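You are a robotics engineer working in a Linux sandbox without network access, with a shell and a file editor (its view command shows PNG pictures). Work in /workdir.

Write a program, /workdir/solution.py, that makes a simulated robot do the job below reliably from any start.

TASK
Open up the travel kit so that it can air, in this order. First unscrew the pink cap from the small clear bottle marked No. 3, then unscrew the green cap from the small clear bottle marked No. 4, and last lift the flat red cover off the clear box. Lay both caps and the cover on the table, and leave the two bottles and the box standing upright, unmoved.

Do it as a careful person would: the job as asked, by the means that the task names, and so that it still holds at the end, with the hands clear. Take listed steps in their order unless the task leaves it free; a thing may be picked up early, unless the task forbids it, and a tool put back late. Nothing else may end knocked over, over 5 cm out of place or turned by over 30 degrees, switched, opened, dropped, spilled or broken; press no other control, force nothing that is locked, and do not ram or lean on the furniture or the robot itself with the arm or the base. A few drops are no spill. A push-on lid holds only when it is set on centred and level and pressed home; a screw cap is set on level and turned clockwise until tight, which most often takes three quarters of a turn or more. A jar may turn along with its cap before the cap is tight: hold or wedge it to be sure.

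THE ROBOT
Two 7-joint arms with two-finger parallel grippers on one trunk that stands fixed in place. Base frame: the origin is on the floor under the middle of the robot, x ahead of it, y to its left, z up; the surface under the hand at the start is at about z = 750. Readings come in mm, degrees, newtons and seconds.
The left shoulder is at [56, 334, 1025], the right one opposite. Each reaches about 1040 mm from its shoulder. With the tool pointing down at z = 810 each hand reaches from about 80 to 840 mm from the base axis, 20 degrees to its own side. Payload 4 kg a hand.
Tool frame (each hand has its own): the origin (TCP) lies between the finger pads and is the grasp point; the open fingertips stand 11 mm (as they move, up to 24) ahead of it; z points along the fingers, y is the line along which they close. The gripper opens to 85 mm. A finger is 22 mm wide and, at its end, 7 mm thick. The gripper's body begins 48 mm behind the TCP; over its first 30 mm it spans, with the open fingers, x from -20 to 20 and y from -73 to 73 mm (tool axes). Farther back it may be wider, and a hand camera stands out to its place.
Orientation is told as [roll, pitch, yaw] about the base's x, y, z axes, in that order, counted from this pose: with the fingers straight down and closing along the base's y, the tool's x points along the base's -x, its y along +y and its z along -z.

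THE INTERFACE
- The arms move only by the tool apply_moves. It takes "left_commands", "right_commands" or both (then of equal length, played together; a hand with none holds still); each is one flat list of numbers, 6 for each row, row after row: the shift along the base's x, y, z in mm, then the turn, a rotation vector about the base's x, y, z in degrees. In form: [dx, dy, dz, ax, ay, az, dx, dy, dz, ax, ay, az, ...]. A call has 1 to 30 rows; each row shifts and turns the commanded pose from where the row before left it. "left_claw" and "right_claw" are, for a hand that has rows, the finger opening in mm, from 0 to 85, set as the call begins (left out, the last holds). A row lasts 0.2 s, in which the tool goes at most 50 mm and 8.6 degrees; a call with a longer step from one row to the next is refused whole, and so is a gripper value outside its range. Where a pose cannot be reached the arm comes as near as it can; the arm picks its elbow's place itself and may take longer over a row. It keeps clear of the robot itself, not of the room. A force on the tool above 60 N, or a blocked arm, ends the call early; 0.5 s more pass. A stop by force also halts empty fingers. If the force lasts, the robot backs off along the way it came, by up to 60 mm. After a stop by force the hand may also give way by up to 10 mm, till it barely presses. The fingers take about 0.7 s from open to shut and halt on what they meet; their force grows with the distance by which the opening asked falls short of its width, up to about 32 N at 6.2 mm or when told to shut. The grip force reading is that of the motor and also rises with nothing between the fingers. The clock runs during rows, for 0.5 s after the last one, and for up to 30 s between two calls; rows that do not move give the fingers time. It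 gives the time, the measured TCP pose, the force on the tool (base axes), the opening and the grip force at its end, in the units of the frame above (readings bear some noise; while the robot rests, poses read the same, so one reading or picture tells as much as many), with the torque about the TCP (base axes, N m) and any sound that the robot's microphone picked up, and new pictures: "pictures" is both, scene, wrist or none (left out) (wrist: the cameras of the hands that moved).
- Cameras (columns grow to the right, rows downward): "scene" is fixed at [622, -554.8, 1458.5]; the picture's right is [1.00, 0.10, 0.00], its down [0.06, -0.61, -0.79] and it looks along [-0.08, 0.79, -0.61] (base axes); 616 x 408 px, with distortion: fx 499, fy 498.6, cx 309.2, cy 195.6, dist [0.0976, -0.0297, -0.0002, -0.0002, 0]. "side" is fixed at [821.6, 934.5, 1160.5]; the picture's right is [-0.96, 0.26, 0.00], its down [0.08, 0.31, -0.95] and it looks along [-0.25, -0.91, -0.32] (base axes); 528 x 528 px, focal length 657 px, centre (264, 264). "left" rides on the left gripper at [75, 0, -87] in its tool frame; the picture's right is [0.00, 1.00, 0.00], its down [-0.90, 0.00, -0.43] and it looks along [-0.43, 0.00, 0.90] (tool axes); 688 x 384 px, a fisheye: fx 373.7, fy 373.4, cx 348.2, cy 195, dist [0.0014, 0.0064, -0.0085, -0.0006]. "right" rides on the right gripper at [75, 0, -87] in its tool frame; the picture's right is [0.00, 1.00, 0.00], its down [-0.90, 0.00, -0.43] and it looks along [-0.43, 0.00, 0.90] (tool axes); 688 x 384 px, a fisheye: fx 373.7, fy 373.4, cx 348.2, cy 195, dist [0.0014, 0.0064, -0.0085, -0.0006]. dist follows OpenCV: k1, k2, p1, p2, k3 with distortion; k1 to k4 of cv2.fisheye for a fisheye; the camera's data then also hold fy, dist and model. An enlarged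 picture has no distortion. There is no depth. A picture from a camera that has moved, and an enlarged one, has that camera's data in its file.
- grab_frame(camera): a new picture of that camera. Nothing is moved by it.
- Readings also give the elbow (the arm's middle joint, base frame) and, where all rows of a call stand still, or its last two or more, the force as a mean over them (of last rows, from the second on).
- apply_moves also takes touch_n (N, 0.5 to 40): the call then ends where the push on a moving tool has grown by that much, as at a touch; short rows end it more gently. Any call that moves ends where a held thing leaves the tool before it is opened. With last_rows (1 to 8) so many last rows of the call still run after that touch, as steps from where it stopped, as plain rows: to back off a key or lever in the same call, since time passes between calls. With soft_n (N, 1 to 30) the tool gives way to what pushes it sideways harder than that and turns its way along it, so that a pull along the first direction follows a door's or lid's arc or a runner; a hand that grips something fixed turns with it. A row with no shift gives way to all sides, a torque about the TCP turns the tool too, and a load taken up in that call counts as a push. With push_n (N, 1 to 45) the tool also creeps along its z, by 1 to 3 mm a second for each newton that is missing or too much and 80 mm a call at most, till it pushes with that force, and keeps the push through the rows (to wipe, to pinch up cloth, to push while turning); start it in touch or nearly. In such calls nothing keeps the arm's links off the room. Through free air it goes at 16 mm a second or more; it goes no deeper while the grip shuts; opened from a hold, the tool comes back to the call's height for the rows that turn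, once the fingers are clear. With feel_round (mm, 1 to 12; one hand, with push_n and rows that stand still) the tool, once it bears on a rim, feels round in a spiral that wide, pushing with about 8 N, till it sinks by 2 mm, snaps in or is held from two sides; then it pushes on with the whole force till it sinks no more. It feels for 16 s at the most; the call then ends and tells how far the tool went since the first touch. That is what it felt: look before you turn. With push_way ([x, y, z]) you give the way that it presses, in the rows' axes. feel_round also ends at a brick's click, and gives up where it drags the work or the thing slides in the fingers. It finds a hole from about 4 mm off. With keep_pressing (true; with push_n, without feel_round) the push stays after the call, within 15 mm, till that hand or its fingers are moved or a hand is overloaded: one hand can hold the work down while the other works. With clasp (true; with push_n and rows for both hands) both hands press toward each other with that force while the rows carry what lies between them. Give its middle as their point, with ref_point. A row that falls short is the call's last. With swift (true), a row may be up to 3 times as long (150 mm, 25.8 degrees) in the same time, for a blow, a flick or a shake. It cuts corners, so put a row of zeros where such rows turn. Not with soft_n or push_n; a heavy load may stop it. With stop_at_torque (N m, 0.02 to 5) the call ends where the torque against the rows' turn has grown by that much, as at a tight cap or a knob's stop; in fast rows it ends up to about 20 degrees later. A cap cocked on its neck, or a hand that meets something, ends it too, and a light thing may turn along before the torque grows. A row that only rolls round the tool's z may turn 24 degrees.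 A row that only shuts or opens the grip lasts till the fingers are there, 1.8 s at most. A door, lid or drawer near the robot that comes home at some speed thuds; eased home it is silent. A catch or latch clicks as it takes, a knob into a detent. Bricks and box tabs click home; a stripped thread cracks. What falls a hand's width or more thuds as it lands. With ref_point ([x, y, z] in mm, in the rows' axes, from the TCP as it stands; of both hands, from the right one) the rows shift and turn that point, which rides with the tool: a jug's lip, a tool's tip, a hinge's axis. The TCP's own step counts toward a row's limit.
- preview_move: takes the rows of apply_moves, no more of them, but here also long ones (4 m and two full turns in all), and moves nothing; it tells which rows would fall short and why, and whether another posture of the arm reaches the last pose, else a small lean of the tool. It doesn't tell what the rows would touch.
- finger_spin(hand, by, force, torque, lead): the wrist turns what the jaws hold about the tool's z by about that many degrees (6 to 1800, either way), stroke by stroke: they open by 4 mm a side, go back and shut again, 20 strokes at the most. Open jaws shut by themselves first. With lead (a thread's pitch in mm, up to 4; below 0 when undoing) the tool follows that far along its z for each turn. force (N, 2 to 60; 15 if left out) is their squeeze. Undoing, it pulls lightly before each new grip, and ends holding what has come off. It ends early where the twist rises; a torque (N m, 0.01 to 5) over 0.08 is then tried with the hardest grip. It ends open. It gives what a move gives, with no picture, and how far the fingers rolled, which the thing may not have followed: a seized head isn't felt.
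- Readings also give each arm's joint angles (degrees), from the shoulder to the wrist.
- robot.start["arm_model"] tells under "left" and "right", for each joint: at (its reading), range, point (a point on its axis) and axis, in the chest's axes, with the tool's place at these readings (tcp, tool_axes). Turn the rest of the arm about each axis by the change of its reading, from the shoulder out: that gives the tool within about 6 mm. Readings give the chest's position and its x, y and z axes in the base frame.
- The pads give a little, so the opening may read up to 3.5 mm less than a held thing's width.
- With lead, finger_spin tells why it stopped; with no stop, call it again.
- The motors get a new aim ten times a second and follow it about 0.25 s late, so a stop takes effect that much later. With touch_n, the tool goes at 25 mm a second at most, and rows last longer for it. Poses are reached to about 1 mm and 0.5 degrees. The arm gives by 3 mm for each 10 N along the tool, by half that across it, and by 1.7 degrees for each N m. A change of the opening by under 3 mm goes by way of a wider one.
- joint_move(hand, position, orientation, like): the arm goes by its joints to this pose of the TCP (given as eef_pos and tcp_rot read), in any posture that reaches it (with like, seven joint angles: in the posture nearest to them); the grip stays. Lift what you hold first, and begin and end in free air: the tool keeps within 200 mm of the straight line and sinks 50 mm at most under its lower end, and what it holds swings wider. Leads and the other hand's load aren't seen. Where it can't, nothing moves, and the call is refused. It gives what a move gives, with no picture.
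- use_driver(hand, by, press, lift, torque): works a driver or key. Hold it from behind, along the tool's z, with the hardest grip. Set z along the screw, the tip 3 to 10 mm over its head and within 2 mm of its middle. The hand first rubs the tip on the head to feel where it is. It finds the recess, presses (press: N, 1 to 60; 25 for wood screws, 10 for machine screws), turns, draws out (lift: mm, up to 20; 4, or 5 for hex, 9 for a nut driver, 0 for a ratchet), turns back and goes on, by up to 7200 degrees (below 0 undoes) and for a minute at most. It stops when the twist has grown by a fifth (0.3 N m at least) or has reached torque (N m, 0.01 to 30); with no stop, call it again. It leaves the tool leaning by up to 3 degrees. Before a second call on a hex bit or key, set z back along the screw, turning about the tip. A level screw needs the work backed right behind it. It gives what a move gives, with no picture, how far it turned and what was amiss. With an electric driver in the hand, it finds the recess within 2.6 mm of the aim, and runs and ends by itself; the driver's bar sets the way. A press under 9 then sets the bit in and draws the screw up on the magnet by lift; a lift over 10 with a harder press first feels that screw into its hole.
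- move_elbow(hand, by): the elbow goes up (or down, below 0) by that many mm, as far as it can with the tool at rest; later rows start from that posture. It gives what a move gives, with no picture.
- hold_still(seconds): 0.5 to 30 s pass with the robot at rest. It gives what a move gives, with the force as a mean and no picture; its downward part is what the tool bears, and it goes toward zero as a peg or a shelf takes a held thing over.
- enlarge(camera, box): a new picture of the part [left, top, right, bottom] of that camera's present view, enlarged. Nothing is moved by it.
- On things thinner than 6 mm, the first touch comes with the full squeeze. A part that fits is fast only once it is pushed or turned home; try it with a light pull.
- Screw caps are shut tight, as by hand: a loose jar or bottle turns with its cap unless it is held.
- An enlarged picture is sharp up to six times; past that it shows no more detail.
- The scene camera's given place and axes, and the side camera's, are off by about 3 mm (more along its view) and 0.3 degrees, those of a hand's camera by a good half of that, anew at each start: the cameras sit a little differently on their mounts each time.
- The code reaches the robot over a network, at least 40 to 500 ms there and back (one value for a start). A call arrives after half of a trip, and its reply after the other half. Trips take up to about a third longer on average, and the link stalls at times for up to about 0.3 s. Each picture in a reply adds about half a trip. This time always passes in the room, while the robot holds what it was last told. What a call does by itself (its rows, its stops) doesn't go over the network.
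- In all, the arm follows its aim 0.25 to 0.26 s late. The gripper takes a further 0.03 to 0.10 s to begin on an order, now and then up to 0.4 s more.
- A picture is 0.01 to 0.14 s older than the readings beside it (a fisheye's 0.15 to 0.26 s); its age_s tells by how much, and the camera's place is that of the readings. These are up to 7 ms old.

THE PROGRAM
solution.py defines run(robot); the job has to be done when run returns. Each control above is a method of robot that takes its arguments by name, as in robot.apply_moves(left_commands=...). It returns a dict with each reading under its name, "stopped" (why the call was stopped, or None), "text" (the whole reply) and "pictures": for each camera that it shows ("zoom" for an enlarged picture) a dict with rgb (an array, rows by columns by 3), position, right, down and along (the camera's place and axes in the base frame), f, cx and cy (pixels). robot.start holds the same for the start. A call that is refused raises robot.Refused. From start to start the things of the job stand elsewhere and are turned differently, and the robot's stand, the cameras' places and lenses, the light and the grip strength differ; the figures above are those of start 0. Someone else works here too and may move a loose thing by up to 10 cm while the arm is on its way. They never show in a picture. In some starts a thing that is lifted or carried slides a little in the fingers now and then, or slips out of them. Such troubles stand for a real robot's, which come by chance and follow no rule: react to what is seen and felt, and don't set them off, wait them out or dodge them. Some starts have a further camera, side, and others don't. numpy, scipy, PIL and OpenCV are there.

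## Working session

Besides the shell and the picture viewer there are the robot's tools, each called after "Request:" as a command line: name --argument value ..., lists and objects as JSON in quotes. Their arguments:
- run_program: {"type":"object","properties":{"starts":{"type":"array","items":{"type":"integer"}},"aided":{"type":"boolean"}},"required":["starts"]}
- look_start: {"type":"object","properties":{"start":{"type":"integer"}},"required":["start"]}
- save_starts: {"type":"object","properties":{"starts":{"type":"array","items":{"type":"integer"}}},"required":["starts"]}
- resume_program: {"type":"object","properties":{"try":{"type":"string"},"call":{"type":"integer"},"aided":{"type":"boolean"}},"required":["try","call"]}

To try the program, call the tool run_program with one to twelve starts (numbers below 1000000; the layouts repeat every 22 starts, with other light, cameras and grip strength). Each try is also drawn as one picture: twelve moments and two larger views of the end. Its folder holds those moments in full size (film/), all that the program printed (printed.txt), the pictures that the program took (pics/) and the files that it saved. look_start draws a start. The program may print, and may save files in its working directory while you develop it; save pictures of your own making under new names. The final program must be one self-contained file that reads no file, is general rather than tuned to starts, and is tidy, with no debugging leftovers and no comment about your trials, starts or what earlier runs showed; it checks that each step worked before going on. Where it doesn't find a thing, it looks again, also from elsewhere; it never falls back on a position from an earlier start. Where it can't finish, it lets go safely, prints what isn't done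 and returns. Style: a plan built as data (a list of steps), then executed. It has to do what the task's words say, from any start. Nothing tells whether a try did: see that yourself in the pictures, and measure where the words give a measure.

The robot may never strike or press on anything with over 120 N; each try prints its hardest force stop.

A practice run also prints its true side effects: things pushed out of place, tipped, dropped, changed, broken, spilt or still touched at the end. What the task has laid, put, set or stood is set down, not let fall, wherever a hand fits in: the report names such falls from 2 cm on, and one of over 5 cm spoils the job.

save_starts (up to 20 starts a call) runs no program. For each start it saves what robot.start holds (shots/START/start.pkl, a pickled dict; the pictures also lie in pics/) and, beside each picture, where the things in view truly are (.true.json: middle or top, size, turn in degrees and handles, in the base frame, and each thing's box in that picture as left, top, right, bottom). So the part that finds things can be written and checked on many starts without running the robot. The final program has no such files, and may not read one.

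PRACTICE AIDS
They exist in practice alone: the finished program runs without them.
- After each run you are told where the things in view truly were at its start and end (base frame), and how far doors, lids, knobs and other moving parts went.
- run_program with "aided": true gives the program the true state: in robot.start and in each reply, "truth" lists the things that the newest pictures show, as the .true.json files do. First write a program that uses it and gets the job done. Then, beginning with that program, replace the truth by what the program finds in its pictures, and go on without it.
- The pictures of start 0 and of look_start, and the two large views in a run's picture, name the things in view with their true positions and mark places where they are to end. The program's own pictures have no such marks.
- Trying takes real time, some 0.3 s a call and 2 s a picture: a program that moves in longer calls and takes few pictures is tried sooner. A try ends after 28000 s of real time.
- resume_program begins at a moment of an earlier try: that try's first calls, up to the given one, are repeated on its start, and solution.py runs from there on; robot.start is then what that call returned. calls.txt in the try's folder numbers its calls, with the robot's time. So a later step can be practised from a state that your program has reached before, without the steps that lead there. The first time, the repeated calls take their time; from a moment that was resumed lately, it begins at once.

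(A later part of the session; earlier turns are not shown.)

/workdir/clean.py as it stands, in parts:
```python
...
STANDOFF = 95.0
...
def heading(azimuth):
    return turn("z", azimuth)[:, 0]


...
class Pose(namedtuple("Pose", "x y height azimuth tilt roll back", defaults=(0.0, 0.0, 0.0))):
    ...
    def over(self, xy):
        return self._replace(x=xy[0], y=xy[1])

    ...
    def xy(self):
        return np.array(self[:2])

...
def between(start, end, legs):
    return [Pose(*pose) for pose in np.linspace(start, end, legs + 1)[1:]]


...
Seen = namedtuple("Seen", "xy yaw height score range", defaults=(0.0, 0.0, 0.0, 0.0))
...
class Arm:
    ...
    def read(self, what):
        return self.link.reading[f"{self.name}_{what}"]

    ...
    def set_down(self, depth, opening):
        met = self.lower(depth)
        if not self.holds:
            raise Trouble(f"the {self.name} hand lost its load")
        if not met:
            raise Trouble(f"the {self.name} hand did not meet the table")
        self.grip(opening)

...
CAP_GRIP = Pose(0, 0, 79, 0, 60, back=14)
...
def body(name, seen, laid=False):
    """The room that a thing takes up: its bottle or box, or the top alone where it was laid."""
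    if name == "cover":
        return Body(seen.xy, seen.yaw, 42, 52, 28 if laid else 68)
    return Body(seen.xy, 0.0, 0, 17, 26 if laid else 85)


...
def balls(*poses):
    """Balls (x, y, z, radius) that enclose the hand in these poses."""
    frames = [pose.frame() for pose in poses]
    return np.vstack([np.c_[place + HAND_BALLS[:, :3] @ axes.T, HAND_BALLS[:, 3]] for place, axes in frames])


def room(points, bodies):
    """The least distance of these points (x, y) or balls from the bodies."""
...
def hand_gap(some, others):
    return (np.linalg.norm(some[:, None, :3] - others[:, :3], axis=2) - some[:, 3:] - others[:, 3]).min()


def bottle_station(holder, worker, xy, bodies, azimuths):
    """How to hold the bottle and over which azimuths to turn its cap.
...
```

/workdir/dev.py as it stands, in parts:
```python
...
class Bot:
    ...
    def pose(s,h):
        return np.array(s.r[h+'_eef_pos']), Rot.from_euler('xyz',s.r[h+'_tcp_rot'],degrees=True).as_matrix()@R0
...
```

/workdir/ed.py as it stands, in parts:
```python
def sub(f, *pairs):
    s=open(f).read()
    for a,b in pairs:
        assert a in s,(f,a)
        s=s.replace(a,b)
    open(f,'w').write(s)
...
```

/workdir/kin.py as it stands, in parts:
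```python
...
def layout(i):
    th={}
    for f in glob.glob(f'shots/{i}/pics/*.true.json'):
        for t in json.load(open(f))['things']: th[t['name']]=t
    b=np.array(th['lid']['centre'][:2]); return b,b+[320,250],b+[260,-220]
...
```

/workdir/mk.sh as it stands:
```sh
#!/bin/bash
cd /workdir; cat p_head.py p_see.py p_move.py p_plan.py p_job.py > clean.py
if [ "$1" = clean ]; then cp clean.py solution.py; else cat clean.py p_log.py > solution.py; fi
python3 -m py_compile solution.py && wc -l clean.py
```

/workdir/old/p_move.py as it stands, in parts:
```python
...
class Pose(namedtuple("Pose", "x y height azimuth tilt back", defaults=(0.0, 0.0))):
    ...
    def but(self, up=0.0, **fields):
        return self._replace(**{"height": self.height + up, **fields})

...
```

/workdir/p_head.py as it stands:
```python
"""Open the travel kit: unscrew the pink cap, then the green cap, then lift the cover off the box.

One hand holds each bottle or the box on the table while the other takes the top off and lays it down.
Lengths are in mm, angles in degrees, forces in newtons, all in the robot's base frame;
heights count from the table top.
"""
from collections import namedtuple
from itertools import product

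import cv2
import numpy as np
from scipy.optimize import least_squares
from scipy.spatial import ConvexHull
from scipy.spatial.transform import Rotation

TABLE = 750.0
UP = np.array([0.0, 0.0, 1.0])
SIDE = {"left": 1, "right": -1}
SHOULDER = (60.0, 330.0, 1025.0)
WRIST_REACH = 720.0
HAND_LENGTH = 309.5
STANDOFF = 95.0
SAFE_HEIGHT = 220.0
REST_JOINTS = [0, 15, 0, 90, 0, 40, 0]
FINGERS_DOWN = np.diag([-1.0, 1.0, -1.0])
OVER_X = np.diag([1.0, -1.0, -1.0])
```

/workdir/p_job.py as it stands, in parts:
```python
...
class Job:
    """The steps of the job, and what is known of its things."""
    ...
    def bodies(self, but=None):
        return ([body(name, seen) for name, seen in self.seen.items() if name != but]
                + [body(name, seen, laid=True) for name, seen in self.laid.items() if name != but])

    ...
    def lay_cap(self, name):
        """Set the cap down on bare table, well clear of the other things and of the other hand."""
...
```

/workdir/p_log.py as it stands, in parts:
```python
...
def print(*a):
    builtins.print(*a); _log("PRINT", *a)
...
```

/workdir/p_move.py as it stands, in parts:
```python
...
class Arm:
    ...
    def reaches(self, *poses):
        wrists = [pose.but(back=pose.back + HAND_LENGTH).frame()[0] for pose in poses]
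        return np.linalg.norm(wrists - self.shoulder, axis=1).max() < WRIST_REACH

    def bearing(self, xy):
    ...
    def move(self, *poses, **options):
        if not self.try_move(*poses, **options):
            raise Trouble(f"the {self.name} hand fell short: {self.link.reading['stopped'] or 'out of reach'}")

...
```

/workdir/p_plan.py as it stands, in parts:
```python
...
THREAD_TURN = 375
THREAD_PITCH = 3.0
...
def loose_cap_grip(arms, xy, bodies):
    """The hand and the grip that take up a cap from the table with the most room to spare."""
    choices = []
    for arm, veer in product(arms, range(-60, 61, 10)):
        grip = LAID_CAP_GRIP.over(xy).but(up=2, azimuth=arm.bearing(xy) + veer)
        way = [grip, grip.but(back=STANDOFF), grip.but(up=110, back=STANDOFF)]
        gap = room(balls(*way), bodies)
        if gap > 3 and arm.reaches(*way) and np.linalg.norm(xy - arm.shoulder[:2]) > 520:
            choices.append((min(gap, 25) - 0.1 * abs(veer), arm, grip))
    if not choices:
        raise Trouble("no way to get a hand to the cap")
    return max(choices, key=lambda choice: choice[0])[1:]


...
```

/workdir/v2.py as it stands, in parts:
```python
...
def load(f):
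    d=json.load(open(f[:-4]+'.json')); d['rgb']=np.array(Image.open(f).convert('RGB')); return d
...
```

```bash
cd /workdir && cat p_job.py; cat p_log.py; cat ed.py; cat ev.sh; cat brief.sh
```

```text
# ---------------------------------------------------------------- the job

LOOKOUTS = [(500, 170, 15), (680, 170, 45), (600, 480, 35)]


class Job:
    """The steps of the job, and what is known of its things."""

    def __init__(self, robot):
        self.link = Link(robot)
        self.arms = self.link.arms
        self.overview = [View(picture) for picture in robot.start["pictures"].values()]
        self.closed = ["cover", "pink", "green"]
        self.seen = {}
        self.laid = {}
        self.turned = {"pink": 0, "green": 0}
        self.undone = []
        self.station = self.worker = None

    # Finding things

    def bodies(self, but=None):
        return ([body(name, seen) for name, seen in self.seen.items() if name != but]
                + [body(name, seen, laid=True) for name, seen in self.laid.items() if name != but])

    def bare_share(self, xy, shape):
        """The share of this shape on the table that was last seen as bare table top."""
        points = shape + point(xy)
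        return np.any([view.shows_wood(points) for view in self.overview], axis=0).mean()

    def spot(self, name, views):
        """Look for a top on its bottle or box, near where it was last seen."""
        last, others = self.seen.get(name), self.bodies(but=name)
        seen = best_find(views, name, [TOP_HEIGHT[name]],
                         lambda s: room(s.xy, others) > 5 and (not last or distance(s, last) < 160))
        if seen:
            self.seen[name] = seen
        return seen

    def search(self, name, finder):
        """Apply `finder` to all cameras, taking the free hands elsewhere for as long as it finds nothing."""
        self.overview = self.link.views()
        if found := finder(self.overview):
            return found
        for (x, y, tilt), arm in product(LOOKOUTS, self.arms):
            if not arm.holds:
                arm.try_move(arm.rest.but(x=x, y=y * arm.side, tilt=tilt))
                found = finder(self.link.views())
                arm.withdraw()
                if found:
                    return found
        raise Trouble(f"{TOP_WORDS[name]} is nowhere to be seen")

    def survey(self, _):
        for arm in self.arms:
            arm.withdraw()
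        views = self.overview + self.link.views()
        for name in self.closed:
            if not self.spot(name, views):
                self.search(name, lambda more: self.spot(name, more))

    def locate(self, name):
        """Find this top afresh, and take note of the others, which may have been moved too."""
        return self.search(name, lambda views: {n: self.spot(n, views) for n in self.closed}[name])

    def locate_loose(self, name):
        """Find a top that has come off: on the table, or fallen back on its bottle or box."""
        below, last = self.seen[name], self.laid.get(name, self.seen[name])
        covers = [body("cover", self.seen["cover"])] if "cover" in self.closed else []

        def fits(seen):
            if seen.height == TOP_HEIGHT[name]:
                return distance(seen, below) < (90 if name == "cover" else 15)
            return distance(seen, last) < 350 and room(seen.xy, covers) > 0

        heights = [LAID_HEIGHT[name], TOP_HEIGHT[name]]
        self.laid[name] = self.search(name, lambda views: best_find(views, name, heights, fits))
        return self.laid[name]

    def check_laid(self, name):
        seen = self.locate_loose(name)
        leans = name == "cover" and cover_room(seen, [body(name, self.seen[name])]) < -10
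        if seen.height != LAID_HEIGHT[name] or leans:
            raise Trouble(f"{TOP_WORDS[name]} does not lie on the table")

    # Holding a bottle or the box

    def take_hold(self, name, choose, approach):
        """Close the holder's fingers on a bottle or the box; `choose` gives the hands and the grip."""
        self.release()
        for _ in range(4):
            seen = self.locate(name)
            holder, self.worker, grip = choose(seen)
            if seen := holder.grasp(name, seen, grip, approach):
                self.seen[name] = seen
                self.station = Station(holder, holder.pose, holder.pose, None)
                return holder
            holder.withdraw()
        raise Trouble("the fingers get no firm hold")

    def hold_bottle(self, name):
        def choose(seen):
            holder, worker = self.arms if seen.xy[1] > 0 else self.arms[::-1]
            azimuths = np.arange(30, 92, 3) * worker.side
            home = bottle_station(holder, worker, seen.xy, self.bodies(but=name), azimuths).home
            return holder, worker, lambda now: home.over(now.xy)

        holder = self.take_hold(name, choose, BOTTLE_APPROACH)
        home = holder.pose
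        if seen := holder.find(name, self.seen[name], 10):
            holder.camera_offset += home.across @ (seen.xy - holder.read("eef_pos")[:2])
        self.station = bottle_station(holder, self.worker, home.xy, self.bodies(but=name), [home.azimuth])
        self.carry_bottle(self.station.hold)

    def carry_bottle(self, goal):
        holder = self.station.holder
        for _ in range(4):
            if distance(goal, holder.pose) < 6:
                return
            if not holder.holds:
                break
            holder.try_move(holder.pose.but(up=4), goal.but(up=4), step=8)
            self.reseat_bottle(goal.over(holder.pose.xy))
        raise Trouble("the bottle does not come along")

    def reseat_bottle(self, pose):
        """Let the bottle stand by itself for a moment, in case it has slid in the fingers."""
        holder = self.station.holder
        if holder.holds:
            holder.try_move(pose, step=1.2, touch_n=2)
        holder.grip(55)
        holder.move(pose, step=5)
        if not holder.close(BOTTLE_APPROACH.widths):
            raise Trouble("the bottle is not between the fingers")

    def hold_box(self, name):
        def choose(seen):
            holder, worker = self.arms if seen.xy[1] < 0 else self.arms[::-1]
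            return holder, worker, box_hold

        self.take_hold(name, choose, BOX_APPROACH)

    def release(self, _=None):
        """Let go of the box or bottle, after taking it back to its place if it was brought nearer."""
        if self.station:
            holder, home, hold, _ = self.station
            try:
                if home != hold:
                    self.carry_bottle(home)
            except Trouble:
                self.undone.append("put the bottle back in its place")
            self.station = None
            holder.grip(85)
            holder.withdraw()

    def free_worker(self):
        """Set down whatever the working hand holds, and take it clear."""
        if self.worker:
            if self.worker.holds:
                self.worker.lower(self.worker.pose.height)
            self.worker.grip(40)
            self.worker.withdraw()

    def let_go(self):
        self.release()
        for arm in self.arms:
            arm.withdraw()

    # Caps

    def reach_cap(self, name):
        """The holder's fingers centre the bottle one way, the worker's camera tells the other."""
        worker, (holder, _, hold, stroke) = self.worker, self.station
        grip = CAP_GRIP.over(hold.xy).but(azimuth=np.mean(stroke))
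        worker.grip(40)
        for up, back, step in [(80, STANDOFF, 40), (0, 55, 20)]:
            worker.move(grip.but(up=up, back=back), step=step)
            if seen := worker.find(name, self.seen[name]._replace(xy=hold.xy), 20):
                grip = grip.over(np.linalg.solve([hold.across, grip.across],
                                                 [hold.across @ holder.pose.xy, grip.across @ seen.xy]))
        worker.sync()
        worker.move(grip, step=8, touch_n=5)

    def unscrew(self, name):
        """Turn the cap anticlockwise stroke by stroke, till a light pull lifts it."""
        worker, (holder, _, hold, (first, last)) = self.worker, self.station
        start = worker.pose.but(azimuth=first)
        for _ in range(900 // (last - first)):
            worker.move(start)
            if not worker.close(CAP_WIDTHS) or not holder.holds:
                raise Trouble("the fingers lost the cap or its bottle")
            side_push = start.across @ worker.read("contact_force")[:2]
            start = start.over(start.xy + CENTRING * np.clip(side_push, -4, 4) * start.across)
            end = start.but(up=THREAD_PITCH * (last - first) / 360, azimuth=last)
            upset = not worker.try_move(end)
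            self.turned[name] += last - first
            if self.turned[name] >= THREAD_TURN and not upset:
                if self.pull_cap(name, end):
                    return
                upset = True
            worker.grip(38)
            if upset:
                worker.move(end, step=5)
                self.reseat_bottle(hold)
        raise Trouble("the cap does not come off")

    def pull_cap(self, name, grip):
        """Lift the cap and draw it back from the bottle, unless the thread still holds it."""
        worker = self.worker
        lifted = any(worker.try_move(grip.but(up=36), step=2.5, touch_n=3.5) for _ in range(2))
        if worker.holds and not (lifted and self.station.holder.holds):
            worker.try_move(grip, step=2, touch_n=3)
            return False
        self.closed.remove(name)
        if not worker.holds:
            raise Trouble("the cap slipped out of the fingers")
        worker.move(worker.pose.over(grip.xy - 55 * heading(grip.azimuth)[:2]), step=20)
        return True

    def pick_up_cap(self, name):
        """Take up a cap that has slipped from the fingers."""
        seen = self.locate_loose(name)
        if seen.height == TOP_HEIGHT[name]:
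            del self.laid[name]
            self.closed.append(name)
            raise Trouble("the cap fell back on its bottle")
        bodies = self.bodies(but=name) + [body(name, self.seen[name])]
        self.worker, grip = loose_cap_grip(self.arms, seen.xy, bodies)
        if not self.worker.grasp(name, seen, lambda now: grip.over(now.xy), LOOSE_CAP_APPROACH):
            raise Trouble("the fingers missed the cap")
        self.worker.move(self.worker.pose.but(up=17), step=8)

    def lay_cap(self, name):
        """Set the cap down on bare table, well clear of the other things and of the other hand."""
        worker, now = self.worker, self.worker.pose
        way_home = [self.station.hold.xy, self.station.home.xy] if self.station else [self.seen[name].xy] * 2
        own = [body(name, Seen(xy)) for xy in np.linspace(*way_home, 5)]
        others = self.bodies(but=name)
        other_hand = balls(*[arm.pose for arm in self.arms if arm is not worker])

        def merit(pose):
            way = balls(*between(now, pose.but(height=now.height), 4), pose, pose.but(back=STANDOFF))
            return (3 * min(room(way, others + own), hand_gap(way, other_hand), 20) + 2 * min(room(pose.xy, own), 55)
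                    + 0.5 * min(room(pose.xy, others), 170) + 150 * self.bare_share(pose.xy, outline(60, 60, 30, 0))
                    - 0.1 * distance(pose, now))

        places = [now.xy - far * heading(worker.bearing(now.xy) + veer)[:2]
                  for far, veer in product(range(0, 181, 30), range(-100, 101, 20))]
        poses = [LAID_CAP_GRIP.over(xy).but(azimuth=worker.bearing(xy) + veer)
                 for xy, veer in product(places, (0, -20, 20))]
        down = max(poses, key=lambda pose: merit(pose) if worker.reaches(pose) else -np.inf)
        self.laid[name] = Seen(down.xy)
        worker.move(down.but(height=now.height), down.but(up=17), step=20)
        worker.set_down(28, 50)
        worker.withdraw()

    # The cover

    def lift_cover(self, name):
        """Pull the cover off the box by its rim."""
        worker, seen = self.worker, self.seen[name]
        worker.grip(30)
        worker.move(rim_grip(Pose(*seen.xy, 160, seen.yaw), worker.side))
        seen = worker.find(name, seen, 20) or seen
        self.grip_rim(Pose(*seen.xy, seen.height, seen.yaw))
        self.closed.remove(name)
        worker.move(worker.pose.but(height=COVER_CARRY), step=8)

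    def pick_up_cover(self, name):
        """Take up a cover that has slipped from the fingers, be it on the box, beside it or leaning on it."""
        worker, box = self.worker, self.seen[name]
        worker.grip(30)
        views = []
        for aside in (170, 30):
            worker.move(Pose(*box.xy, 230, box.yaw).shifted(20, aside * worker.side))
            views.append(worker.look())
        cover = leaning_cover(views, box.yaw)
        if not cover:
            raise Trouble("the cover is not near the box")
        self.grip_rim(cover)
        height = max(COVER_CARRY, worker.pose.height + 20)
        worker.move(worker.pose.but(up=15), worker.pose.but(height=height, tilt=0, roll=0), step=8)

    def grip_rim(self, cover):
        """Feel for the floor of the cover's recess, grip the rim and lift it a little."""
        worker = self.worker
        grip = rim_grip(cover, worker.side)
        worker.move(grip.shifted(up=20).but(height=170), grip.shifted(up=20), step=20)
        worker.try_move(grip.shifted(up=-10), step=1.2, touch_n=2)
        worker.move(worker.pose.shifted(up=0.7))
        if not worker.close(RIM_WIDTHS):
            raise Trouble("the fingers missed the cover's rim")
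        worker.move(worker.pose.but(up=6), step=1.5)

    def lay_cover(self, name):
        """Set the cover down on bare table beside the box."""
        worker, box = self.worker, self.seen[name]
        edge = outline(220, 108, 30, 0) @ turn("z", box.yaw).T
        bodies = self.bodies(but=name) + [body(name, box)]

        def merit(place):
            grip = rim_grip(place, worker.side)
            if not worker.reaches(grip):
                return -np.inf
            return (3 * min(cover_room(Seen(place.xy, box.yaw), bodies), room(balls(grip), bodies), 25)
                    + 200 * self.bare_share(place.xy, edge) - 0.1 * distance(place, box))

        place = max((Pose(*box.xy, LAID_HEIGHT[name], box.yaw).shifted(ahead, aside * worker.side)
                     for ahead, aside in product(range(0, 161, 20), range(130, 251, 20))), key=merit)
        self.laid[name] = Seen(place.xy, box.yaw)
        down = rim_grip(place, worker.side)
        worker.move(down.but(height=worker.pose.height), down.but(up=17), step=20)
        worker.set_down(30, 30)
        worker.withdraw()


# ---------------------------------------------------------------- the plan

Task = namedtuple("Task", "thing words steps mending")

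CAP_STEPS = [Job.hold_bottle, Job.reach_cap, Job.unscrew, Job.lay_cap, Job.release, Job.check_laid]
LOOSE_CAP_STEPS = [Job.release, Job.pick_up_cap, Job.lay_cap, Job.check_laid]
COVER_STEPS = [Job.hold_box, Job.lift_cover, Job.lay_cover, Job.check_laid, Job.release]
LOOSE_COVER_STEPS = [Job.pick_up_cover, Job.lay_cover, Job.check_laid, Job.release]
PLAN = [
    Task(None, "find the two bottles and the box", [Job.survey], [Job.survey]),
    Task("pink", "unscrew the pink cap and lay it on the table", CAP_STEPS, LOOSE_CAP_STEPS),
    Task("green", "unscrew the green cap and lay it on the table", CAP_STEPS, LOOSE_CAP_STEPS),
    Task("cover", "lift the cover off the box and lay it on the table", COVER_STEPS, LOOSE_COVER_STEPS),
]


def succeeds(job, task, steps):
    try:
        for step in steps:
            step(job, task.thing)
        return True
    except (Trouble, job.link.robot.Refused) as trouble:
        print(f"Trouble while trying to {task.words}: {trouble}.")
        job.free_worker()
        return False


def carry_out(job, task, tries=6):
    """Go through the task's steps. After trouble begin again, or mend it if the top is already off."""
    for _ in range(tries):
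        if succeeds(job, task, task.steps if task.thing in job.closed else task.mending):
            return True
    job.let_go()
    return task.thing in job.seen and task.thing not in job.closed and succeeds(job, task, [Job.check_laid])


def run(robot):
    job = Job(robot)
    for index, task in enumerate(PLAN):
        if not carry_out(job, task):
            job.undone += [task.words for task in PLAN[index:]]
            break
    print("Not done: " + "; ".join(job.undone) + "." if job.undone else "Both caps and the cover lie on the table.")


# ================================================================ development logging only
import builtins, sys, traceback
_T = {"truth": [], "n": 0}
def _log(*a):
    with open("log.txt", "a") as f: builtins.print(*a, file=f)
def print(*a):
    builtins.print(*a); _log("PRINT", *a)
_CMD = {}
def _drift(r, h, kw):
    out = ""
    for k in SIDE:
        p = np.array(r[k + "_eef_pos"])
        if k not in _CMD: continue
        _CMD[k] = _CMD[k] + np.reshape(kw.get(k + "_commands", [0] * 6), (-1, 6))[:, :3].sum(0)
        if r["stopped"] or kw.get("hand") == k: _CMD[k] = p
        out += f" d{k[0]}{(p - _CMD[k]).round(1).tolist()}"
        if k != h: out += f"F{r[k + '_contact_force']}"
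    return out
class _Proxy:
    def __init__(s, robot):
        s._r = robot; s.start = robot.start; s.Refused = robot.Refused; s.last = {}; s.box = None
        s.note(robot.start); _CMD.update({k: np.array(robot.start[k + "_eef_pos"]) for k in SIDE})
    def ours(s, t):
        if t["name"] == "travel box": s.box = s.box or t["centre"]
        b = s.box or [520, 0]
        return t["centre"][0] < b[0] + 520
    def note(s, r):
        tr = [t for t in r.get("truth", []) if "centre" in t and t["name"].startswith(("travel", "lid")) and s.ours(t)]
        if not tr: return
        _T["truth"] = tr
        out = []
        for t in tr:
            key = (t["name"], tuple(t["centre"]), t.get("tilt"), None if "cap" in t["name"] else t.get("yaw"))
            old = s.last.setdefault(t["name"], [])
            k = [o for o in old if np.linalg.norm(np.array(o[1]) - t["centre"]) < 2.5 and abs((o[2] or 0) - (key[2] or 0)) < 2 and (key[3] is None or abs(wrap(o[3] - key[3])) < 2)]
            if not k:
                old[:] = [o for o in old if np.linalg.norm(np.array(o[1]) - t["centre"]) > 130] + [key]
                out.append(f"{t['name'].replace('travel ', '')} {[int(v) for v in t['centre']]} y{t.get('yaw')} t{t.get('tilt')}")
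        if out: _log("      TRUTH", "; ".join(out))
    def __getattr__(s, name):
        f = getattr(s._r, name)
        def g(**kw):
            try: r = f(**kw)
            except s.Refused as e:
                _log("  REFUSED", name, str(e)[:300]); raise
            _T["n"] += 1
            if name not in ("grab_frame", "enlarge"):
                h = "left" if "left_commands" in kw or kw.get("hand") == "left" else "right"
                o = "right" if h == "left" else "left"
                ex = {k.replace(h + "_", ""): v for k, v in kw.items() if not k.endswith("commands") and k not in ("position", "orientation", "like")}
                heard = [l for l in r["text"].split("\n") if l.startswith("heard")]
                _log(f"  {_T['n']} t{r['t']} {h[0]} n{len(kw.get(h + '_commands', [])) // 6} {ex or ''} {[round(v) for v in r[h + '_eef_pos']]} {[round(v) for v in r[h + '_tcp_rot']]} F{r[h + '_contact_force']} Tz{r[h + '_ft_torque'][2]} w{r[h + '_width']}/{r[o + '_width']} q{[int(v) for v in r[h + '_joint angles']]}", *heard, _drift(r, h, kw), ("STOP " + r["stopped"][:140]) if r["stopped"] else "")
            s.note(r)
            return r
        return g
_bf = best_find
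def best_find(views, name, height, fits):
    r = _bf(views, name, height, fits)
    err = ""
    if r:
        c = [(np.linalg.norm(r.xy - t["centre"][:2]), t) for t in _T["truth"] if (t["name"] == "lid") == (name == "cover") and "box" not in t["name"]]
        if c:
            t = min(c, key=lambda k: k[0])[1]; err = f"err {(r.xy - t['centre'][:2]).round(1)}"
    _log(f"    SEE {_T['n']} {name} views {len(views)}", r and f"{r.xy.round(1)} at {r.height} yaw {r.yaw:.1f} s {r.score:.2f} {err}")
    return r
_lc = leaning_cover
def leaning_cover(views, yaw):
    r = _lc(views, yaw); _log("    LEAN", r and np.round(r, 1).tolist(), [(t["centre"], t["yaw"], t["tilt"]) for t in _T["truth"] if t["name"] == "lid"]); return r
_bs = bottle_station
def bottle_station(*a):
    s = _bs(*a); _log("    STATION", s.holder.name, s.home.azimuth, "shift", (s.hold.xy - s.home.xy).round(), s.stroke); return s
def _wrap(step):
    def f(job, *a):
        _log("STEP", step.__name__, *a); return step(job, *a)
    return f
PLAN[:] = [t._replace(steps=[_wrap(s) for s in t.steps], mending=[_wrap(s) for s in t.mending]) for t in PLAN]
_lg = Job.free_worker
def _let_go(job):
    _log("STEP let_go")
    try:
        p = job.worker.sent[0]; c = job.link.robot.start["pictures"]["scene"]; d = p - [0, 0, 40] - c["position"]; z = d @ c["along"]
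        u = c["cx"] + c["f"] * d @ c["right"] / z; v = c["cy"] + c["f"] * d @ c["down"] / z; k = c["f"] * 200 / z; H, W = c["rgb"].shape[:2]
        job.link.robot.enlarge(camera="scene", box=[int(max(0, u - k)), int(max(0, v - k)), int(min(W, u + k)), int(min(H, v + k))])
    except Exception as e: _log("no zoom", e)
    _lg(job)
Job.free_worker = _let_go
_run = run
def run(robot):
    try: _run(_Proxy(robot))
    except Exception:
        _log(traceback.format_exc()); raise
def sub(f, *pairs):
    s=open(f).read()
    for a,b in pairs:
        assert a in s,(f,a)
        s=s.replace(a,b)
    open(f,'w').write(s)
def cut(f,a,b=None):
    s=open(f).read(); i=s.index(a); return s[i:s.index(b,i)] if b else s[i:]
#!/bin/bash
# ev.sh N : notable events of run N
for d in /workdir/runs/$1_*; do echo "== $d"; python3 - $d <<'P'
import sys,re
L=open(sys.argv[1]+'/log.txt').read().split('\n'); step=''
for l in L:
    if l.startswith('STEP'): step=l[5:]
    odd=('REFUSED' in l or 'Error' in l or ('SEE' in l and l.endswith('None')) or ('heard' in l and 'pop' not in l) or ('STOP' in l and not ('changed by as' in l and step.startswith(('lay','lift','release','hold_bottle pink')))) or (l.startswith('PRINT') and 'Both' not in l) or (step.startswith(('check','let_go')) and 'SEE' in l))
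    if odd: print(' ['+step[:28]+']',re.sub(r' d[lr]\[[^]]*\](F\[[^]]*\])?','',l.strip())[:230])
P
done
#!/bin/bash
# brief.sh run_dir : key lines of a log
sed -E 's/Tz[-0-9.]+ //; s/ d[lr]\[[^]]*\](F\[[^]]*\])?//g; s/stopped in row [0-9]+ \((left|right) hand\): the force on the tool changed by as much.*/touch/' $1/log.txt | cut -c1-${2:-200}
```

```bash
cd /workdir && cat > e1.py <<'E'
from ed import *
sub('p_head.py',("WRIST_REACH = 720.0","WRIST_REACH = (300.0, 720.0)"))
sub('p_move.py',("""        return np.linalg.norm(wrists - self.shoulder, axis=1).max() < WRIST_REACH
""","""        spans = np.linalg.norm(wrists - self.shoulder, axis=1)
        return WRIST_REACH[0] < spans.min() and spans.max() < WRIST_REACH[1]
"""))
sub('p_plan.py',(" and np.linalg.norm(xy - arm.shoulder[:2]) > 520:",":"))
sub('p_job.py',("""        for _ in range(900 // (last - first)):
            worker.move(start)
""","""        strokes = [last - first] * (900 // (last - first))
        for angle in strokes if self.turned[name] < THREAD_TURN else [0] + strokes:
            worker.move(start)
"""),
("""            end = start.but(up=THREAD_PITCH * (last - first) / 360, azimuth=last)
""","""            end = start.but(up=THREAD_PITCH * angle / 360, azimuth=first + angle)
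"""),
("self.turned[name] += last - first","self.turned[name] += angle"))
E
python3 e1.py; cat kin.py; cat t8.py; grep -n "STEP\|TRUTH\|STOP" runs/023_start4/log.txt | cut -c1-200 | head -60
```

```text
import numpy as np, pickle, json, glob
from dev import *
from scipy.spatial import cKDTree
s=pickle.load(open('shots/0/start.pkl','rb'))
ARM={h:Arm(s['arm_model'][h],np.array(s['chest position'])) for h in('left','right')}
SG={'left':(-1,1,1,1),'right':(1,-1,-1,-1)}
SH={'left':np.array([60,330,1024.7]),'right':np.array([60,-330,1024.7])}
LU,LF,LH=420.8,314.4,309.5
def postures(h,p,R,sw):
    """analytic postures for swivel angle sw (0 = elbow up)"""
    S=SH[h]; W=p-LH*R[:,2]; d=W-S; L=np.linalg.norm(d)
    if L>LU+LF-1: return []
    u=d/L; a=(LU**2-LF**2+L*L)/(2*L); r=np.sqrt(max(LU**2-a*a,0))
    up=np.array([0,0,1.])-u[2]*u; up/=np.linalg.norm(up); sd=np.cross(up,u)
    E=S+a*u+r*(np.cos(np.radians(sw))*up+np.sin(np.radians(sw))*sd)
    e=(E-S)/LU; f=(W-E)/LF
    a1=np.degrees(np.arctan2(e[1],e[0])); q2=np.degrees(np.arccos(e[2]))
    M=Rz(a1)@Ry(q2); g=M.T@f
    a3=np.degrees(np.arctan2(g[1],g[0])); q4=np.degrees(np.arccos(g[2]))
    M=M@Rz(a3)@Ry(q4); g=M.T@R[:,2]; out=[]
    for sg in(1,-1):
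        a5=np.degrees(np.arctan2(sg*g[1],sg*g[0])); q6=sg*np.degrees(np.arccos(np.clip(g[2],-1,1)))
        N=(M@Rz(a5)@Ry(q6)).T@R@Rz(180); a7=np.degrees(np.arctan2(N[1,0],N[0,0]))
        k=SG[h]; out.append((np.array([k[0]*a1,q2,k[1]*a3,q4,k[2]*a5,q6,k[3]*a7]),E,W))
    return out
def box(x,y,z,st=7):
    ax=[np.linspace(a,b,max(2,int((b-a)/st)+1)) for a,b in(x,y,z)]
    G=np.stack(np.meshgrid(*ax,indexing='ij'),-1); m=np.ones(G.shape[:3],bool); m[1:-1,1:-1,1:-1]=False
    return G[m]
def cyl(r,z0,z1):
    a=np.linspace(0,2*np.pi,32,endpoint=False); return np.array([[r*np.cos(t),r*np.sin(t),z] for z in np.arange(z0,z1+1,8) for t in a])
def handpts(w):
    tip=11+13*np.sqrt(max(0,1-(w/85)**2)); P=[]
    for sg in(1,-1):
        P.append(box((-11,11),(w/2,w/2+7),(tip-38,tip),4)*[1,sg,1])
        P.append(box((-14,14),(w/2+2,w/2+22),(tip-50,tip-36),5)*[1,sg,1])
        P.append(box((-20,20),(w/2-3,w/2+25),(tip-62,tip-44),5)*[1,sg,1])
    yb=58+15*w/85
    P+= [box((-20,20),(-yb,yb),(-85,-44)),cyl(38,-140,-82),cyl(46,-350,-140),box((-58,-35),(-20,20),(-118,-78)),box((55,90),(-22,22),(-118,-75)),box((40,88),(-48,48),(-165,-130))]
    return np.concatenate(P)
def layout(i):
    th={}
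    for f in glob.glob(f'shots/{i}/pics/*.true.json'):
        for t in json.load(open(f))['things']: th[t['name']]=t
    b=np.array(th['lid']['centre'][:2]); return b,b+[320,250],b+[260,-220]
def link(a,b,r,hw):
    a=np.array(a,float);b=np.array(b,float);P=[]
    for t in np.linspace(0,1,int(np.linalg.norm(b-a)/4)+2):
        c=a+t*(b-a)
        for an in np.linspace(0,2*np.pi,8,endpoint=False):
            for x in np.linspace(-hw,hw,7): P.append([x,c[0]+r*np.cos(an),c[1]+r*np.sin(an)])
    return np.array(P)
def handpts(w):
    dy=(85.4-w)/2; dz=np.sqrt(57.5**2-(37-dy)**2)-44; tip=11+dz
    an=np.arctan2(37,44)-np.arctan2(37-dy,44+dz)
    cp=np.array([30.6,-83.5])+np.array([31.5*np.cos(an)+4.1*np.sin(an),31.5*np.sin(an)-4.1*np.cos(an)])
    fj=(50.2-dy,-33.5+dz); fo=(68.2-dy,-40+dz)
    F=np.concatenate([box((-11,11),(w/2,w/2+7.5),(tip-38,tip),3),link((13.2,-77.5),fj,6,19.5),link(fj,fo,6,13.5),link((w/2+8,tip-32),fo,4,13.5),link(cp,fo,6,19.5),link((30.6,-83.5),cp,7,13)])
    cam=box((-12,12),(-20,20),(-11,11),4)@Ry(-25.5).T+[70,0,-93]
    P=[F,F*[1,-1,1],box((-18,18),(-38,38),(-90,-66)),cyl(36,-140,-90),cyl(44,-350,-140),box((-58,-35),(-18,18),(-118,-78),5),cam,box((35,62),(-8,8),(-120,-98),5),box((40,85),(-46,46),(-160,-130),6)]
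    return np.concatenate(P)
import pickle,time
from kin import layout
exec(open('clean.py').read())
class R: pass
for i in range(22):
    r=R(); r.start=pickle.load(open(f'shots/{i}/start.pkl','rb')); j=Job(r); b,p,g=layout(i)
    j.seen={'cover':Seen(b,0,1),'pink':Seen(p,0,1),'green':Seen(g,0,1)}
    line=f'{i} {b}'
    for n,xy in(('pink',p),('green',g)):
        h,w=j.arms if xy[1]>0 else j.arms[::-1]
        t=time.time(); s=bottle_station(h,w,xy,j.bodies(but=n))
        line+=f' | {n} az {s.home.azimuth} shift {(s.hold.xy-xy).round()} {s.stroke} bear {w.bearing(s.hold.xy):.0f} {time.time()-t:.1f}s'
    print(line)
1:      TRUTH bottle [790, 355, 790] y-90.0 t0; bottle [730, -115, 790] y-90.0 t0; box [470, 105, 780] y0.0 t0; lid [470, 105, 809] y0.0 t0; bottle cap [790, 355, 823] y-90.0 t0; bottle cap [730, -115
2:STEP survey None
8:STEP hold_bottle pink
24:      TRUTH bottle [788, 353, 790] y-91.0 t0; bottle cap [788, 353, 824] y-91.0 t0
28:      TRUTH bottle [773, 339, 794] y-91.0 t0; bottle cap [773, 339, 828] y-91.0 t0
30:      TRUTH bottle [774, 339, 790] y-91.0 t0; bottle cap [774, 339, 824] y-91.0 t0
34:STEP reach_cap pink
41:STEP unscrew pink
81:      TRUTH bottle cap [773, 340, 827] y-94.0 t1
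87:      TRUTH bottle cap [773, 341, 862] y-58.0 t1
89:      TRUTH bottle cap [747, 291, 862] y-58.0 t1
90:STEP lay_cap pink
93:      TRUTH bottle cap [592, 279, 763] y-94.0 t90
96:STEP let_go
101:STEP release pink
103:      TRUTH bottle [788, 353, 794] y-92.0 t1
105:      TRUTH bottle [788, 353, 790] y-92.0 t1
113:STEP pick_up_cap pink
118:STEP let_go
123:STEP release pink
124:STEP pick_up_cap pink
129:STEP let_go
134:STEP release pink
135:STEP pick_up_cap pink
140:STEP let_go
145:STEP release pink
146:STEP pick_up_cap pink
151:STEP let_go
156:STEP release pink
157:STEP pick_up_cap pink
162:STEP let_go
```

```bash
cd /workdir && cat p_dropcap.py; ls runs | tail -20; ./brief.sh runs/023_start4 220 | sed -n '/STEP pick_up_cap/,$p' | head -60
```

```text
# ---- dev: drop a cap on purpose, once
import os, re as _re
_N = int(_re.search(r"start(\d+)", os.getcwd()).group(1))
_NAME, _PHASE = ("pink", "green")[_N % 2], (_N // 2) % 4
_done = []
def _drop(job, name):
    if _done: return Job.lay_cap(job, name)
    _done.append(1); w = job.worker; _log("DROP", name, _PHASE)
    back = heading(w.pose.azimuth)[:2]
    if _PHASE in (0, 1):
        w.move(w.pose.over(w.pose.xy + 55 * back), step=20)
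        if _PHASE == 0: w.move(w.pose.but(up=-20), step=5)
        w.grip(45)
    elif _PHASE == 2:
        w.opening = 45; w.try_move(w.pose.over(w.pose.xy - 60 * back), step=20, **{w.name + "_claw": 45})
    else:
        w.grip(45)
    job.link.call("hold_still", seconds=1.0)
    raise Trouble("dropped on purpose")
_drop.__name__ = "lay_cap"
def _sub(steps): return [_wrap(_drop) if s is Job.lay_cap else _wrap(s) for s in steps]
PLAN[:] = [PLAN[0], PLAN[1 + _N % 2]._replace(steps=_sub(CAP_STEPS), mending=_sub([Job.release, Job.check_laid] if _N >= 100 else LOOSE_CAP_STEPS))]
018_start34
018_start37
021_start1
021_start2
021_start3
021_start4
021_start5
022_start1
022_start10
022_start12
022_start2
022_start3
022_start4
023_start1
023_start103
023_start2
023_start3
023_start4
023_start5
023_start6
STEP pick_up_cap pink
    SEE 98 pink views 4 [590.1 276. ] at 12.0 yaw 0.0 s 0.86 err [-1.9 -3. ]
  99 t189.8 l n1 {'claw': 50} [620, 330, 1040] [0, 35, -180] F[0.5, -0.6, 0.1] w49.8/40.0 q[-4, 14, -5, 102, 2, 28, -2]  
  100 t192.2 l n6  [532, 292, 950] [1, 55, 176] F[-0.7, 0.5, 0.0] w49.8/40.0 q[-6, 17, -12, 145, -3, -37, 5]  
PRINT Trouble while trying to unscrew the pink cap and lay it on the table: the fingers missed the cap.
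STEP let_go
  102 t194.1 l n1 {'claw': 40} [532, 292, 950] [1, 55, 176] F[0.7, 0.1, -0.3] w39.8/40.0 q[-6, 17, -12, 144, -3, -37, 5]  
  103 t195.2 l n1  [532, 292, 950] [1, 55, 176] F[0.5, 0.5, 0.0] w39.8/40.0 q[-6, 17, -12, 144, -3, -37, 5]  
  104 t196.3 l n1  [531, 292, 970] [1, 55, 176] F[-0.3, 0.7, 0.6] w39.8/40.0 q[-7, 13, -12, 143, -3, -31, 4]  
  105 t200.4 l n0 {'hand': 'left'} [620, 330, 1040] [0, 35, -180] F[-0.7, -0.1, -0.4] w39.8/40.0 q[-9, 14, -11, 102, 6, 28, -5]  
STEP release pink
STEP pick_up_cap pink
    SEE 109 pink views 4 [590.4 276.2] at 12.0 yaw 0.0 s 0.84 err [-1.6 -2.8]
  110 t204.9 l n1 {'claw': 50} [620, 330, 1040] [0, 35, -180] F[-0.1, 0.6, -0.4] w49.9/40.0 q[-9, 14, -11, 102, 6, 28, -5]  
  111 t207.7 l n6  [532, 291, 949] [-1, 55, 175] F[-0.9, -0.1, 0.1] w49.9/40.0 q[-19, 20, -29, 144, -15, -40, 17]  
PRINT Trouble while trying to unscrew the pink cap and lay it on the table: the fingers missed the cap.
STEP let_go
  113 t209.6 l n1 {'claw': 40} [531, 291, 949] [-1, 55, 175] F[0.0, -0.6, -0.1] w40.0/40.0 q[-19, 20, -29, 144, -15, -40, 17]  
  114 t210.7 l n1  [531, 291, 949] [-1, 55, 175] F[-0.4, 0.6, 0.3] w40.0/40.0 q[-19, 20, -29, 144, -15, -40, 17]  
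  115 t211.8 l n1  [530, 291, 971] [-1, 55, 175] F[-0.8, -0.6, -0.8] w40.0/40.0 q[-20, 15, -30, 143, -15, -33, 16]  
  116 t216.0 l n0 {'hand': 'left'} [620, 330, 1040] [0, 35, -180] F[0.2, -0.4, -0.1] w40.0/40.0 q[-4, 14, -5, 102, 3, 28, -2]  
STEP release pink
STEP pick_up_cap pink
    SEE 120 pink views 4 [589.8 275.7] at 12.0 yaw 0.0 s 0.86 err [-2.2 -3.3]
  121 t220.9 l n1 {'claw': 50} [620, 330, 1040] [0, 35, -180] F[0.2, -0.7, -0.6] w50.0/40.0 q[-4, 14, -5, 102, 3, 28, -2]  
  122 t223.4 l n6  [532, 291, 950] [0, 55, 175] F[-0.8, 0.4, 0.6] w50.0/40.0 q[-4, 18, -10, 145, -3, -38, 5]  
PRINT Trouble while trying to unscrew the pink cap and lay it on the table: the fingers missed the cap.
STEP let_go
  124 t225.3 l n1 {'claw': 40} [532, 291, 950] [0, 55, 175] F[-0.2, -0.5, 0.4] w39.9/40.0 q[-4, 18, -10, 145, -3, -38, 5]  
  125 t226.4 l n1  [532, 291, 950] [0, 55, 175] F[-0.7, 0.0, -0.1] w39.9/40.0 q[-4, 18, -10, 145, -3, -38, 5]  
  126 t227.6 l n1  [532, 291, 970] [0, 55, 175] F[-0.1, -0.1, -0.2] w39.9/40.0 q[-5, 13, -10, 143, -3, -31, 4]  
  127 t231.7 l n0 {'hand': 'left'} [620, 330, 1040] [0, 35, -180] F[-0.2, 0.7, 0.2] w39.9/40.0 q[-8, 14, -9, 102, 4, 28, -3]  
STEP release pink
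STEP pick_up_cap pink
    SEE 131 pink views 4 [590.4 276.3] at 12.0 yaw 0.0 s 0.86 err [-1.6 -2.7]
  132 t236.2 l n1 {'claw': 50} [620, 330, 1040] [0, 35, -180] F[-0.2, 0.3, -1.4] w50.1/40.0 q[-8, 14, -9, 102, 4, 28, -3]  
  133 t239.1 l n6  [531, 292, 950] [-1, 56, 175] F[-1.0, 0.6, 0.4] w50.1/40.0 q[-14, 19, -23, 145, -11, -39, 13]  
PRINT Trouble while trying to unscrew the pink cap and lay it on the table: the fingers missed the cap.
STEP let_go
  135 t241.0 l n1 {'claw': 40} [531, 292, 950] [-1, 56, 175] F[-0.3, 0.4, 0.0] w39.9/40.0 q[-14, 19, -23, 145, -11, -39, 13]  
  136 t242.1 l n1  [531, 292, 950] [-1, 56, 175] F[0.4, -0.8, 0.1] w39.9/40.0 q[-14, 19, -23, 145, -11, -39, 13]  
  137 t243.2 l n1  [531, 291, 970] [-1, 56, 175] F[0.4, 0.6, 0.1] w39.9/40.0 q[-15, 14, -23, 143, -10, -33, 12]  
  138 t247.4 l n0 {'hand': 'left'} [620, 330, 1041] [0, 35, 180] F[0.3, -0.2, 0.1] w39.9/40.0 q[-4, 14, -5, 102, 2, 28, -2]  
STEP release pink
STEP pick_up_cap pink
    SEE 142 pink views 4 [589.8 276.1] at 12.0 yaw 0.0 s 0.86 err [-2.2 -2.9]
  143 t252.0 l n1 {'claw': 50} [620, 330, 1040] [0, 35, 180] F[0.5, 0.0, -0.1] w49.9/40.0 q[-4, 14, -5, 102, 2, 28, -2]  
  144 t254.4 l n6  [531, 291, 949] [0, 56, 176] F[-0.2, 0.1, 0.0] w49.9/40.0 q[-13, 19, -22, 145, -10, -39, 12]  
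PRINT Trouble while trying to unscrew the pink cap and lay it on the table: the fingers missed the cap.
STEP let_go
  146 t256.3 l n1 {'claw': 40} [532, 291, 949] [0, 56, 176] F[-0.3, 0.4, 0.1] w40.2/40.0 q[-13, 19, -21, 145, -9, -39, 11]  
  147 t257.4 l n1  [532, 291, 949] [0, 56, 176] F[-0.8, -0.8, -0.5] w40.2/40.0 q[-13, 19, -21, 145, -9, -39, 11]  
  148 t258.5 l n1  [532, 291, 970] [0, 55, 176] F[-0.8, 0.2, -0.3] w40.2/40.0 q[-14, 14, -22, 143, -9, -32, 11]  
  149 t262.6 l n0 {'hand': 'left'} [620, 330, 1040] [0, 35, 180] F[0.2, 0.0, 0.0] w40.2/40.0 q[-2, 13, -2, 102, 1, 28, 0]  
  150 t263.7 r n0 {'hand': 'right'} [620, -330, 1040] [0, 35, -180] F[0.4, 0.4, 0.6] w40.0/40.2 q[-4, 14, -5, 102, 3, 28, -2]  
    SEE 154 pink views 4 [589.8 276.3] at 12.0 yaw 0.0 s 0.85 err [-2.2 -2.7]
PRINT Both caps and the cover lie on the table.
```

```bash
cd /workdir && cat > e2.py <<'E'
from ed import *
sub('p_job.py',("grip.but(up=36), step=2.5","grip.but(up=32), step=2.5"),
("way = balls(*between(now, pose.but(height=now.height), 4), pose, pose.but(back=STANDOFF))","way = balls(*between(now, pose.but(up=17), 5), pose, pose.but(back=STANDOFF))"),
("""        worker.move(down.but(height=now.height), down.but(up=17), step=20)
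        worker.set_down(28, 50)""","""        worker.move(down.but(up=17), step=15)
        worker.set_down(28, 50)"""))
E
python3 e2.py; ./mk.sh; cat > t9.py <<'E'
import pickle,time,sys
from kin import layout
exec(open('clean.py').read())
class R: pass
def plan(i,dp=(0,0),dg=(0,0),db=(0,0)):
    r=R(); r.start=pickle.load(open(f'shots/{i}/start.pkl','rb')); j=Job(r); b,p,g=layout(i); b=b+db; p=p+dp; g=g+dg
    j.seen={'cover':Seen(b,0,59.5),'pink':Seen(p,0,73.5),'green':Seen(g,0,73.5)}
    line=f'{i} {b.round()}'
    for n,xy in(('pink',p),('green',g)):
        h,w=j.arms if xy[1]>0 else j.arms[::-1]
        s=bottle_station(h,w,xy,j.bodies(but=n),np.arange(30,92,3)*w.side)
        j.station,j.worker=s,w; h.pose=s.hold
        grip=CAP_GRIP.over(s.hold.xy).but(azimuth=s.stroke[1],up=35)
        now=w.pose=grip.over(grip.xy-55*heading(grip.azimuth)[:2])
        rec=[]
        w.move=lambda *p,**k: rec.extend(p); w.set_down=lambda *a:0; w.withdraw=lambda:0
        j.lay_cap(n); d=rec[-1].but(up=-17)
        way=balls(*between(now,d.but(up=17),12),d,d.but(back=STANDOFF))
        own=[body(n,Seen(q)) for q in np.linspace(s.hold.xy,s.home.xy,5)]
        line+=f' | {n[0]} az{s.home.azimuth} sh{np.linalg.norm(s.hold.xy-xy):.0f} {s.stroke} to{(d.xy-xy).round()} gap {room(way,j.bodies(but=n)+own):.0f} hand {hand_gap(way,balls(h.pose)):.0f} own {room(d.xy,own):.0f} oth {room(d.xy,j.bodies(but=n)):.0f}'
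    return line
if __name__=='__main__':
    for i in range(22): print(plan(i),flush=True)
E
time python3 t9.py
```

```text
891 clean.py
0 [520. 142.] | p az-54 sh80 (28, 58) to[ -82. -130.] gap 26 hand 23 own 62 oth 178 | g az72 sh0 (-52, -8) to[-232.  -20.] gap 47 hand 20 own 216 oth 188
1 [470. -99.] | p az-69 sh0 (12, 54) to[-62. -40.] gap 33 hand 21 own 57 oth 249 | g az57 sh0 (-66, -24) to[ 19. 120.] gap 25 hand 21 own 105 oth 205
2 [470. -91.] | p az-69 sh0 (12, 54) to[-62. -41.] gap 33 hand 21 own 57 oth 249 | g az57 sh0 (-66, -24) to[ 18. 121.] gap 25 hand 21 own 105 oth 204
3 [470.  -8.] | p az-63 sh0 (18, 60) to[-56. -56.] gap 27 hand 21 own 63 oth 242 | g az63 sh0 (-60, -18) to[ 10. 120.] gap 24 hand 21 own 103 oth 197
4 [470. 105.] | p az-54 sh20 (26, 60) to[-70. -73.] gap 36 hand 20 own 64 oth 221 | g az69 sh0 (-54, -12) to[ 10. 147.] gap 24 hand 23 own 131 oth 187
5 [470.  13.] | p az-63 sh0 (18, 60) to[-57. -46.] gap 33 hand 21 own 57 oth 248 | g az63 sh0 (-60, -18) to[  8. 121.] gap 25 hand 21 own 104 oth 195
6 [470. 113.] | p az-51 sh20 (30, 58) to[-66. -81.] gap 38 hand 21 own 67 oth 220 | g az69 sh0 (-54, -12) to[  9. 148.] gap 24 hand 23 own 131 oth 186
7 [493. -50.] | p az-66 sh0 (14, 58) to[-59. -43.] gap 33 hand 20 own 56 oth 249 | g az60 sh0 (-64, -20) to[ 12. 120.] gap 25 hand 20 own 104 oth 199
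8 [487.  50.] | p az-60 sh0 (22, 58) to[-57. -56.] gap 36 hand 24 own 64 oth 241 | g az66 sh0 (-58, -14) to[  2. 120.] gap 24 hand 20 own 103 oth 190
9 [520. -22.] | p az-66 sh0 (14, 58) to[-59. -44.] gap 33 hand 21 own 56 oth 249 | g az63 sh0 (-60, -18) to[  7. 121.] gap 25 hand 21 own 104 oth 194
10 [520. -93.] | p az-69 sh0 (12, 54) to[-62. -50.] gap 33 hand 21 own 63 oth 242 | g az60 sh0 (-64, -20) to[ 14. 119.] gap 24 hand 20 own 103 oth 201
11 [470. -54.] | p az-66 sh0 (14, 58) to[-59. -44.] gap 33 hand 21 own 56 oth 249 | g az60 sh0 (-64, -20) to[ 14. 119.] gap 24 hand 20 own 103 oth 201
12 [570.  19.] | p az-57 sh40 (24, 52) to[-64. -97.] gap 24 hand 22 own 63 oth 211 | g az66 sh0 (-58, -14) to[ -1. 121.] gap 22 hand 20 own 104 oth 186
13 [520.  58.] | p az-54 sh20 (26, 52) to[-65. -82.] gap 34 hand 22 own 68 oth 220 | g az69 sh0 (-54, -12) to[ 11. 146.] gap 24 hand 23 own 130 oth 189
14 [520.  10.] | p az-63 sh0 (18, 56) to[-60. -54.] gap 36 hand 24 own 63 oth 242 | g az66 sh0 (-58, -14) to[  4. 119.] gap 24 hand 20 own 102 oth 192
15 [520.  84.] | p az-54 sh40 (26, 56) to[-84. -91.] gap 20 hand 21 own 67 oth 199 | g az69 sh0 (-54, -12) to[  8. 148.] gap 24 hand 23 own 131 oth 185
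16 [570. -37.] | p az-60 sh0 (22, 44) to[-58. -62.] gap 31 hand 20 own 68 oth 238 | g az66 sh0 (-58, -16) to[  5. 121.] gap 25 hand 22 own 104 oth 192
17 [ 520. -129.] | p az-72 sh0 (8, 52) to[-63. -37.] gap 32 hand 21 own 57 oth 250 | g az48 sh0 (-56, -32) to[ 20. 129.] gap 29 hand 21 own 113 oth 203
18 [ 520. -129.] | p az-72 sh0 (8, 52) to[-63. -37.] gap 32 hand 21 own 57 oth 250 | g az48 sh0 (-56, -32) to[ 20. 129.] gap 29 hand 21 own 113 oth 203
19 [520. -71.] | p az-69 sh0 (12, 54) to[-62. -40.] gap 33 hand 21 own 57 oth 249 | g az60 sh0 (-64, -20) to[ 12. 121.] gap 25 hand 20 own 104 oth 199
20 [478. -50.] | p az-66 sh0 (14, 58) to[-59. -44.] gap 33 hand 21 own 56 oth 249 | g az60 sh0 (-64, -20) to[ 13. 120.] gap 24 hand 20 own 103 oth 200
21 [520. -90.] | p az-69 sh0 (12, 54) to[-62. -50.] gap 33 hand 21 own 63 oth 242 | g az60 sh0 (-64, -20) to[ 14. 120.] gap 24 hand 20 own 103 oth 200
real	0m15.816s
user	0m15.423s
sys	0m0.241s
```

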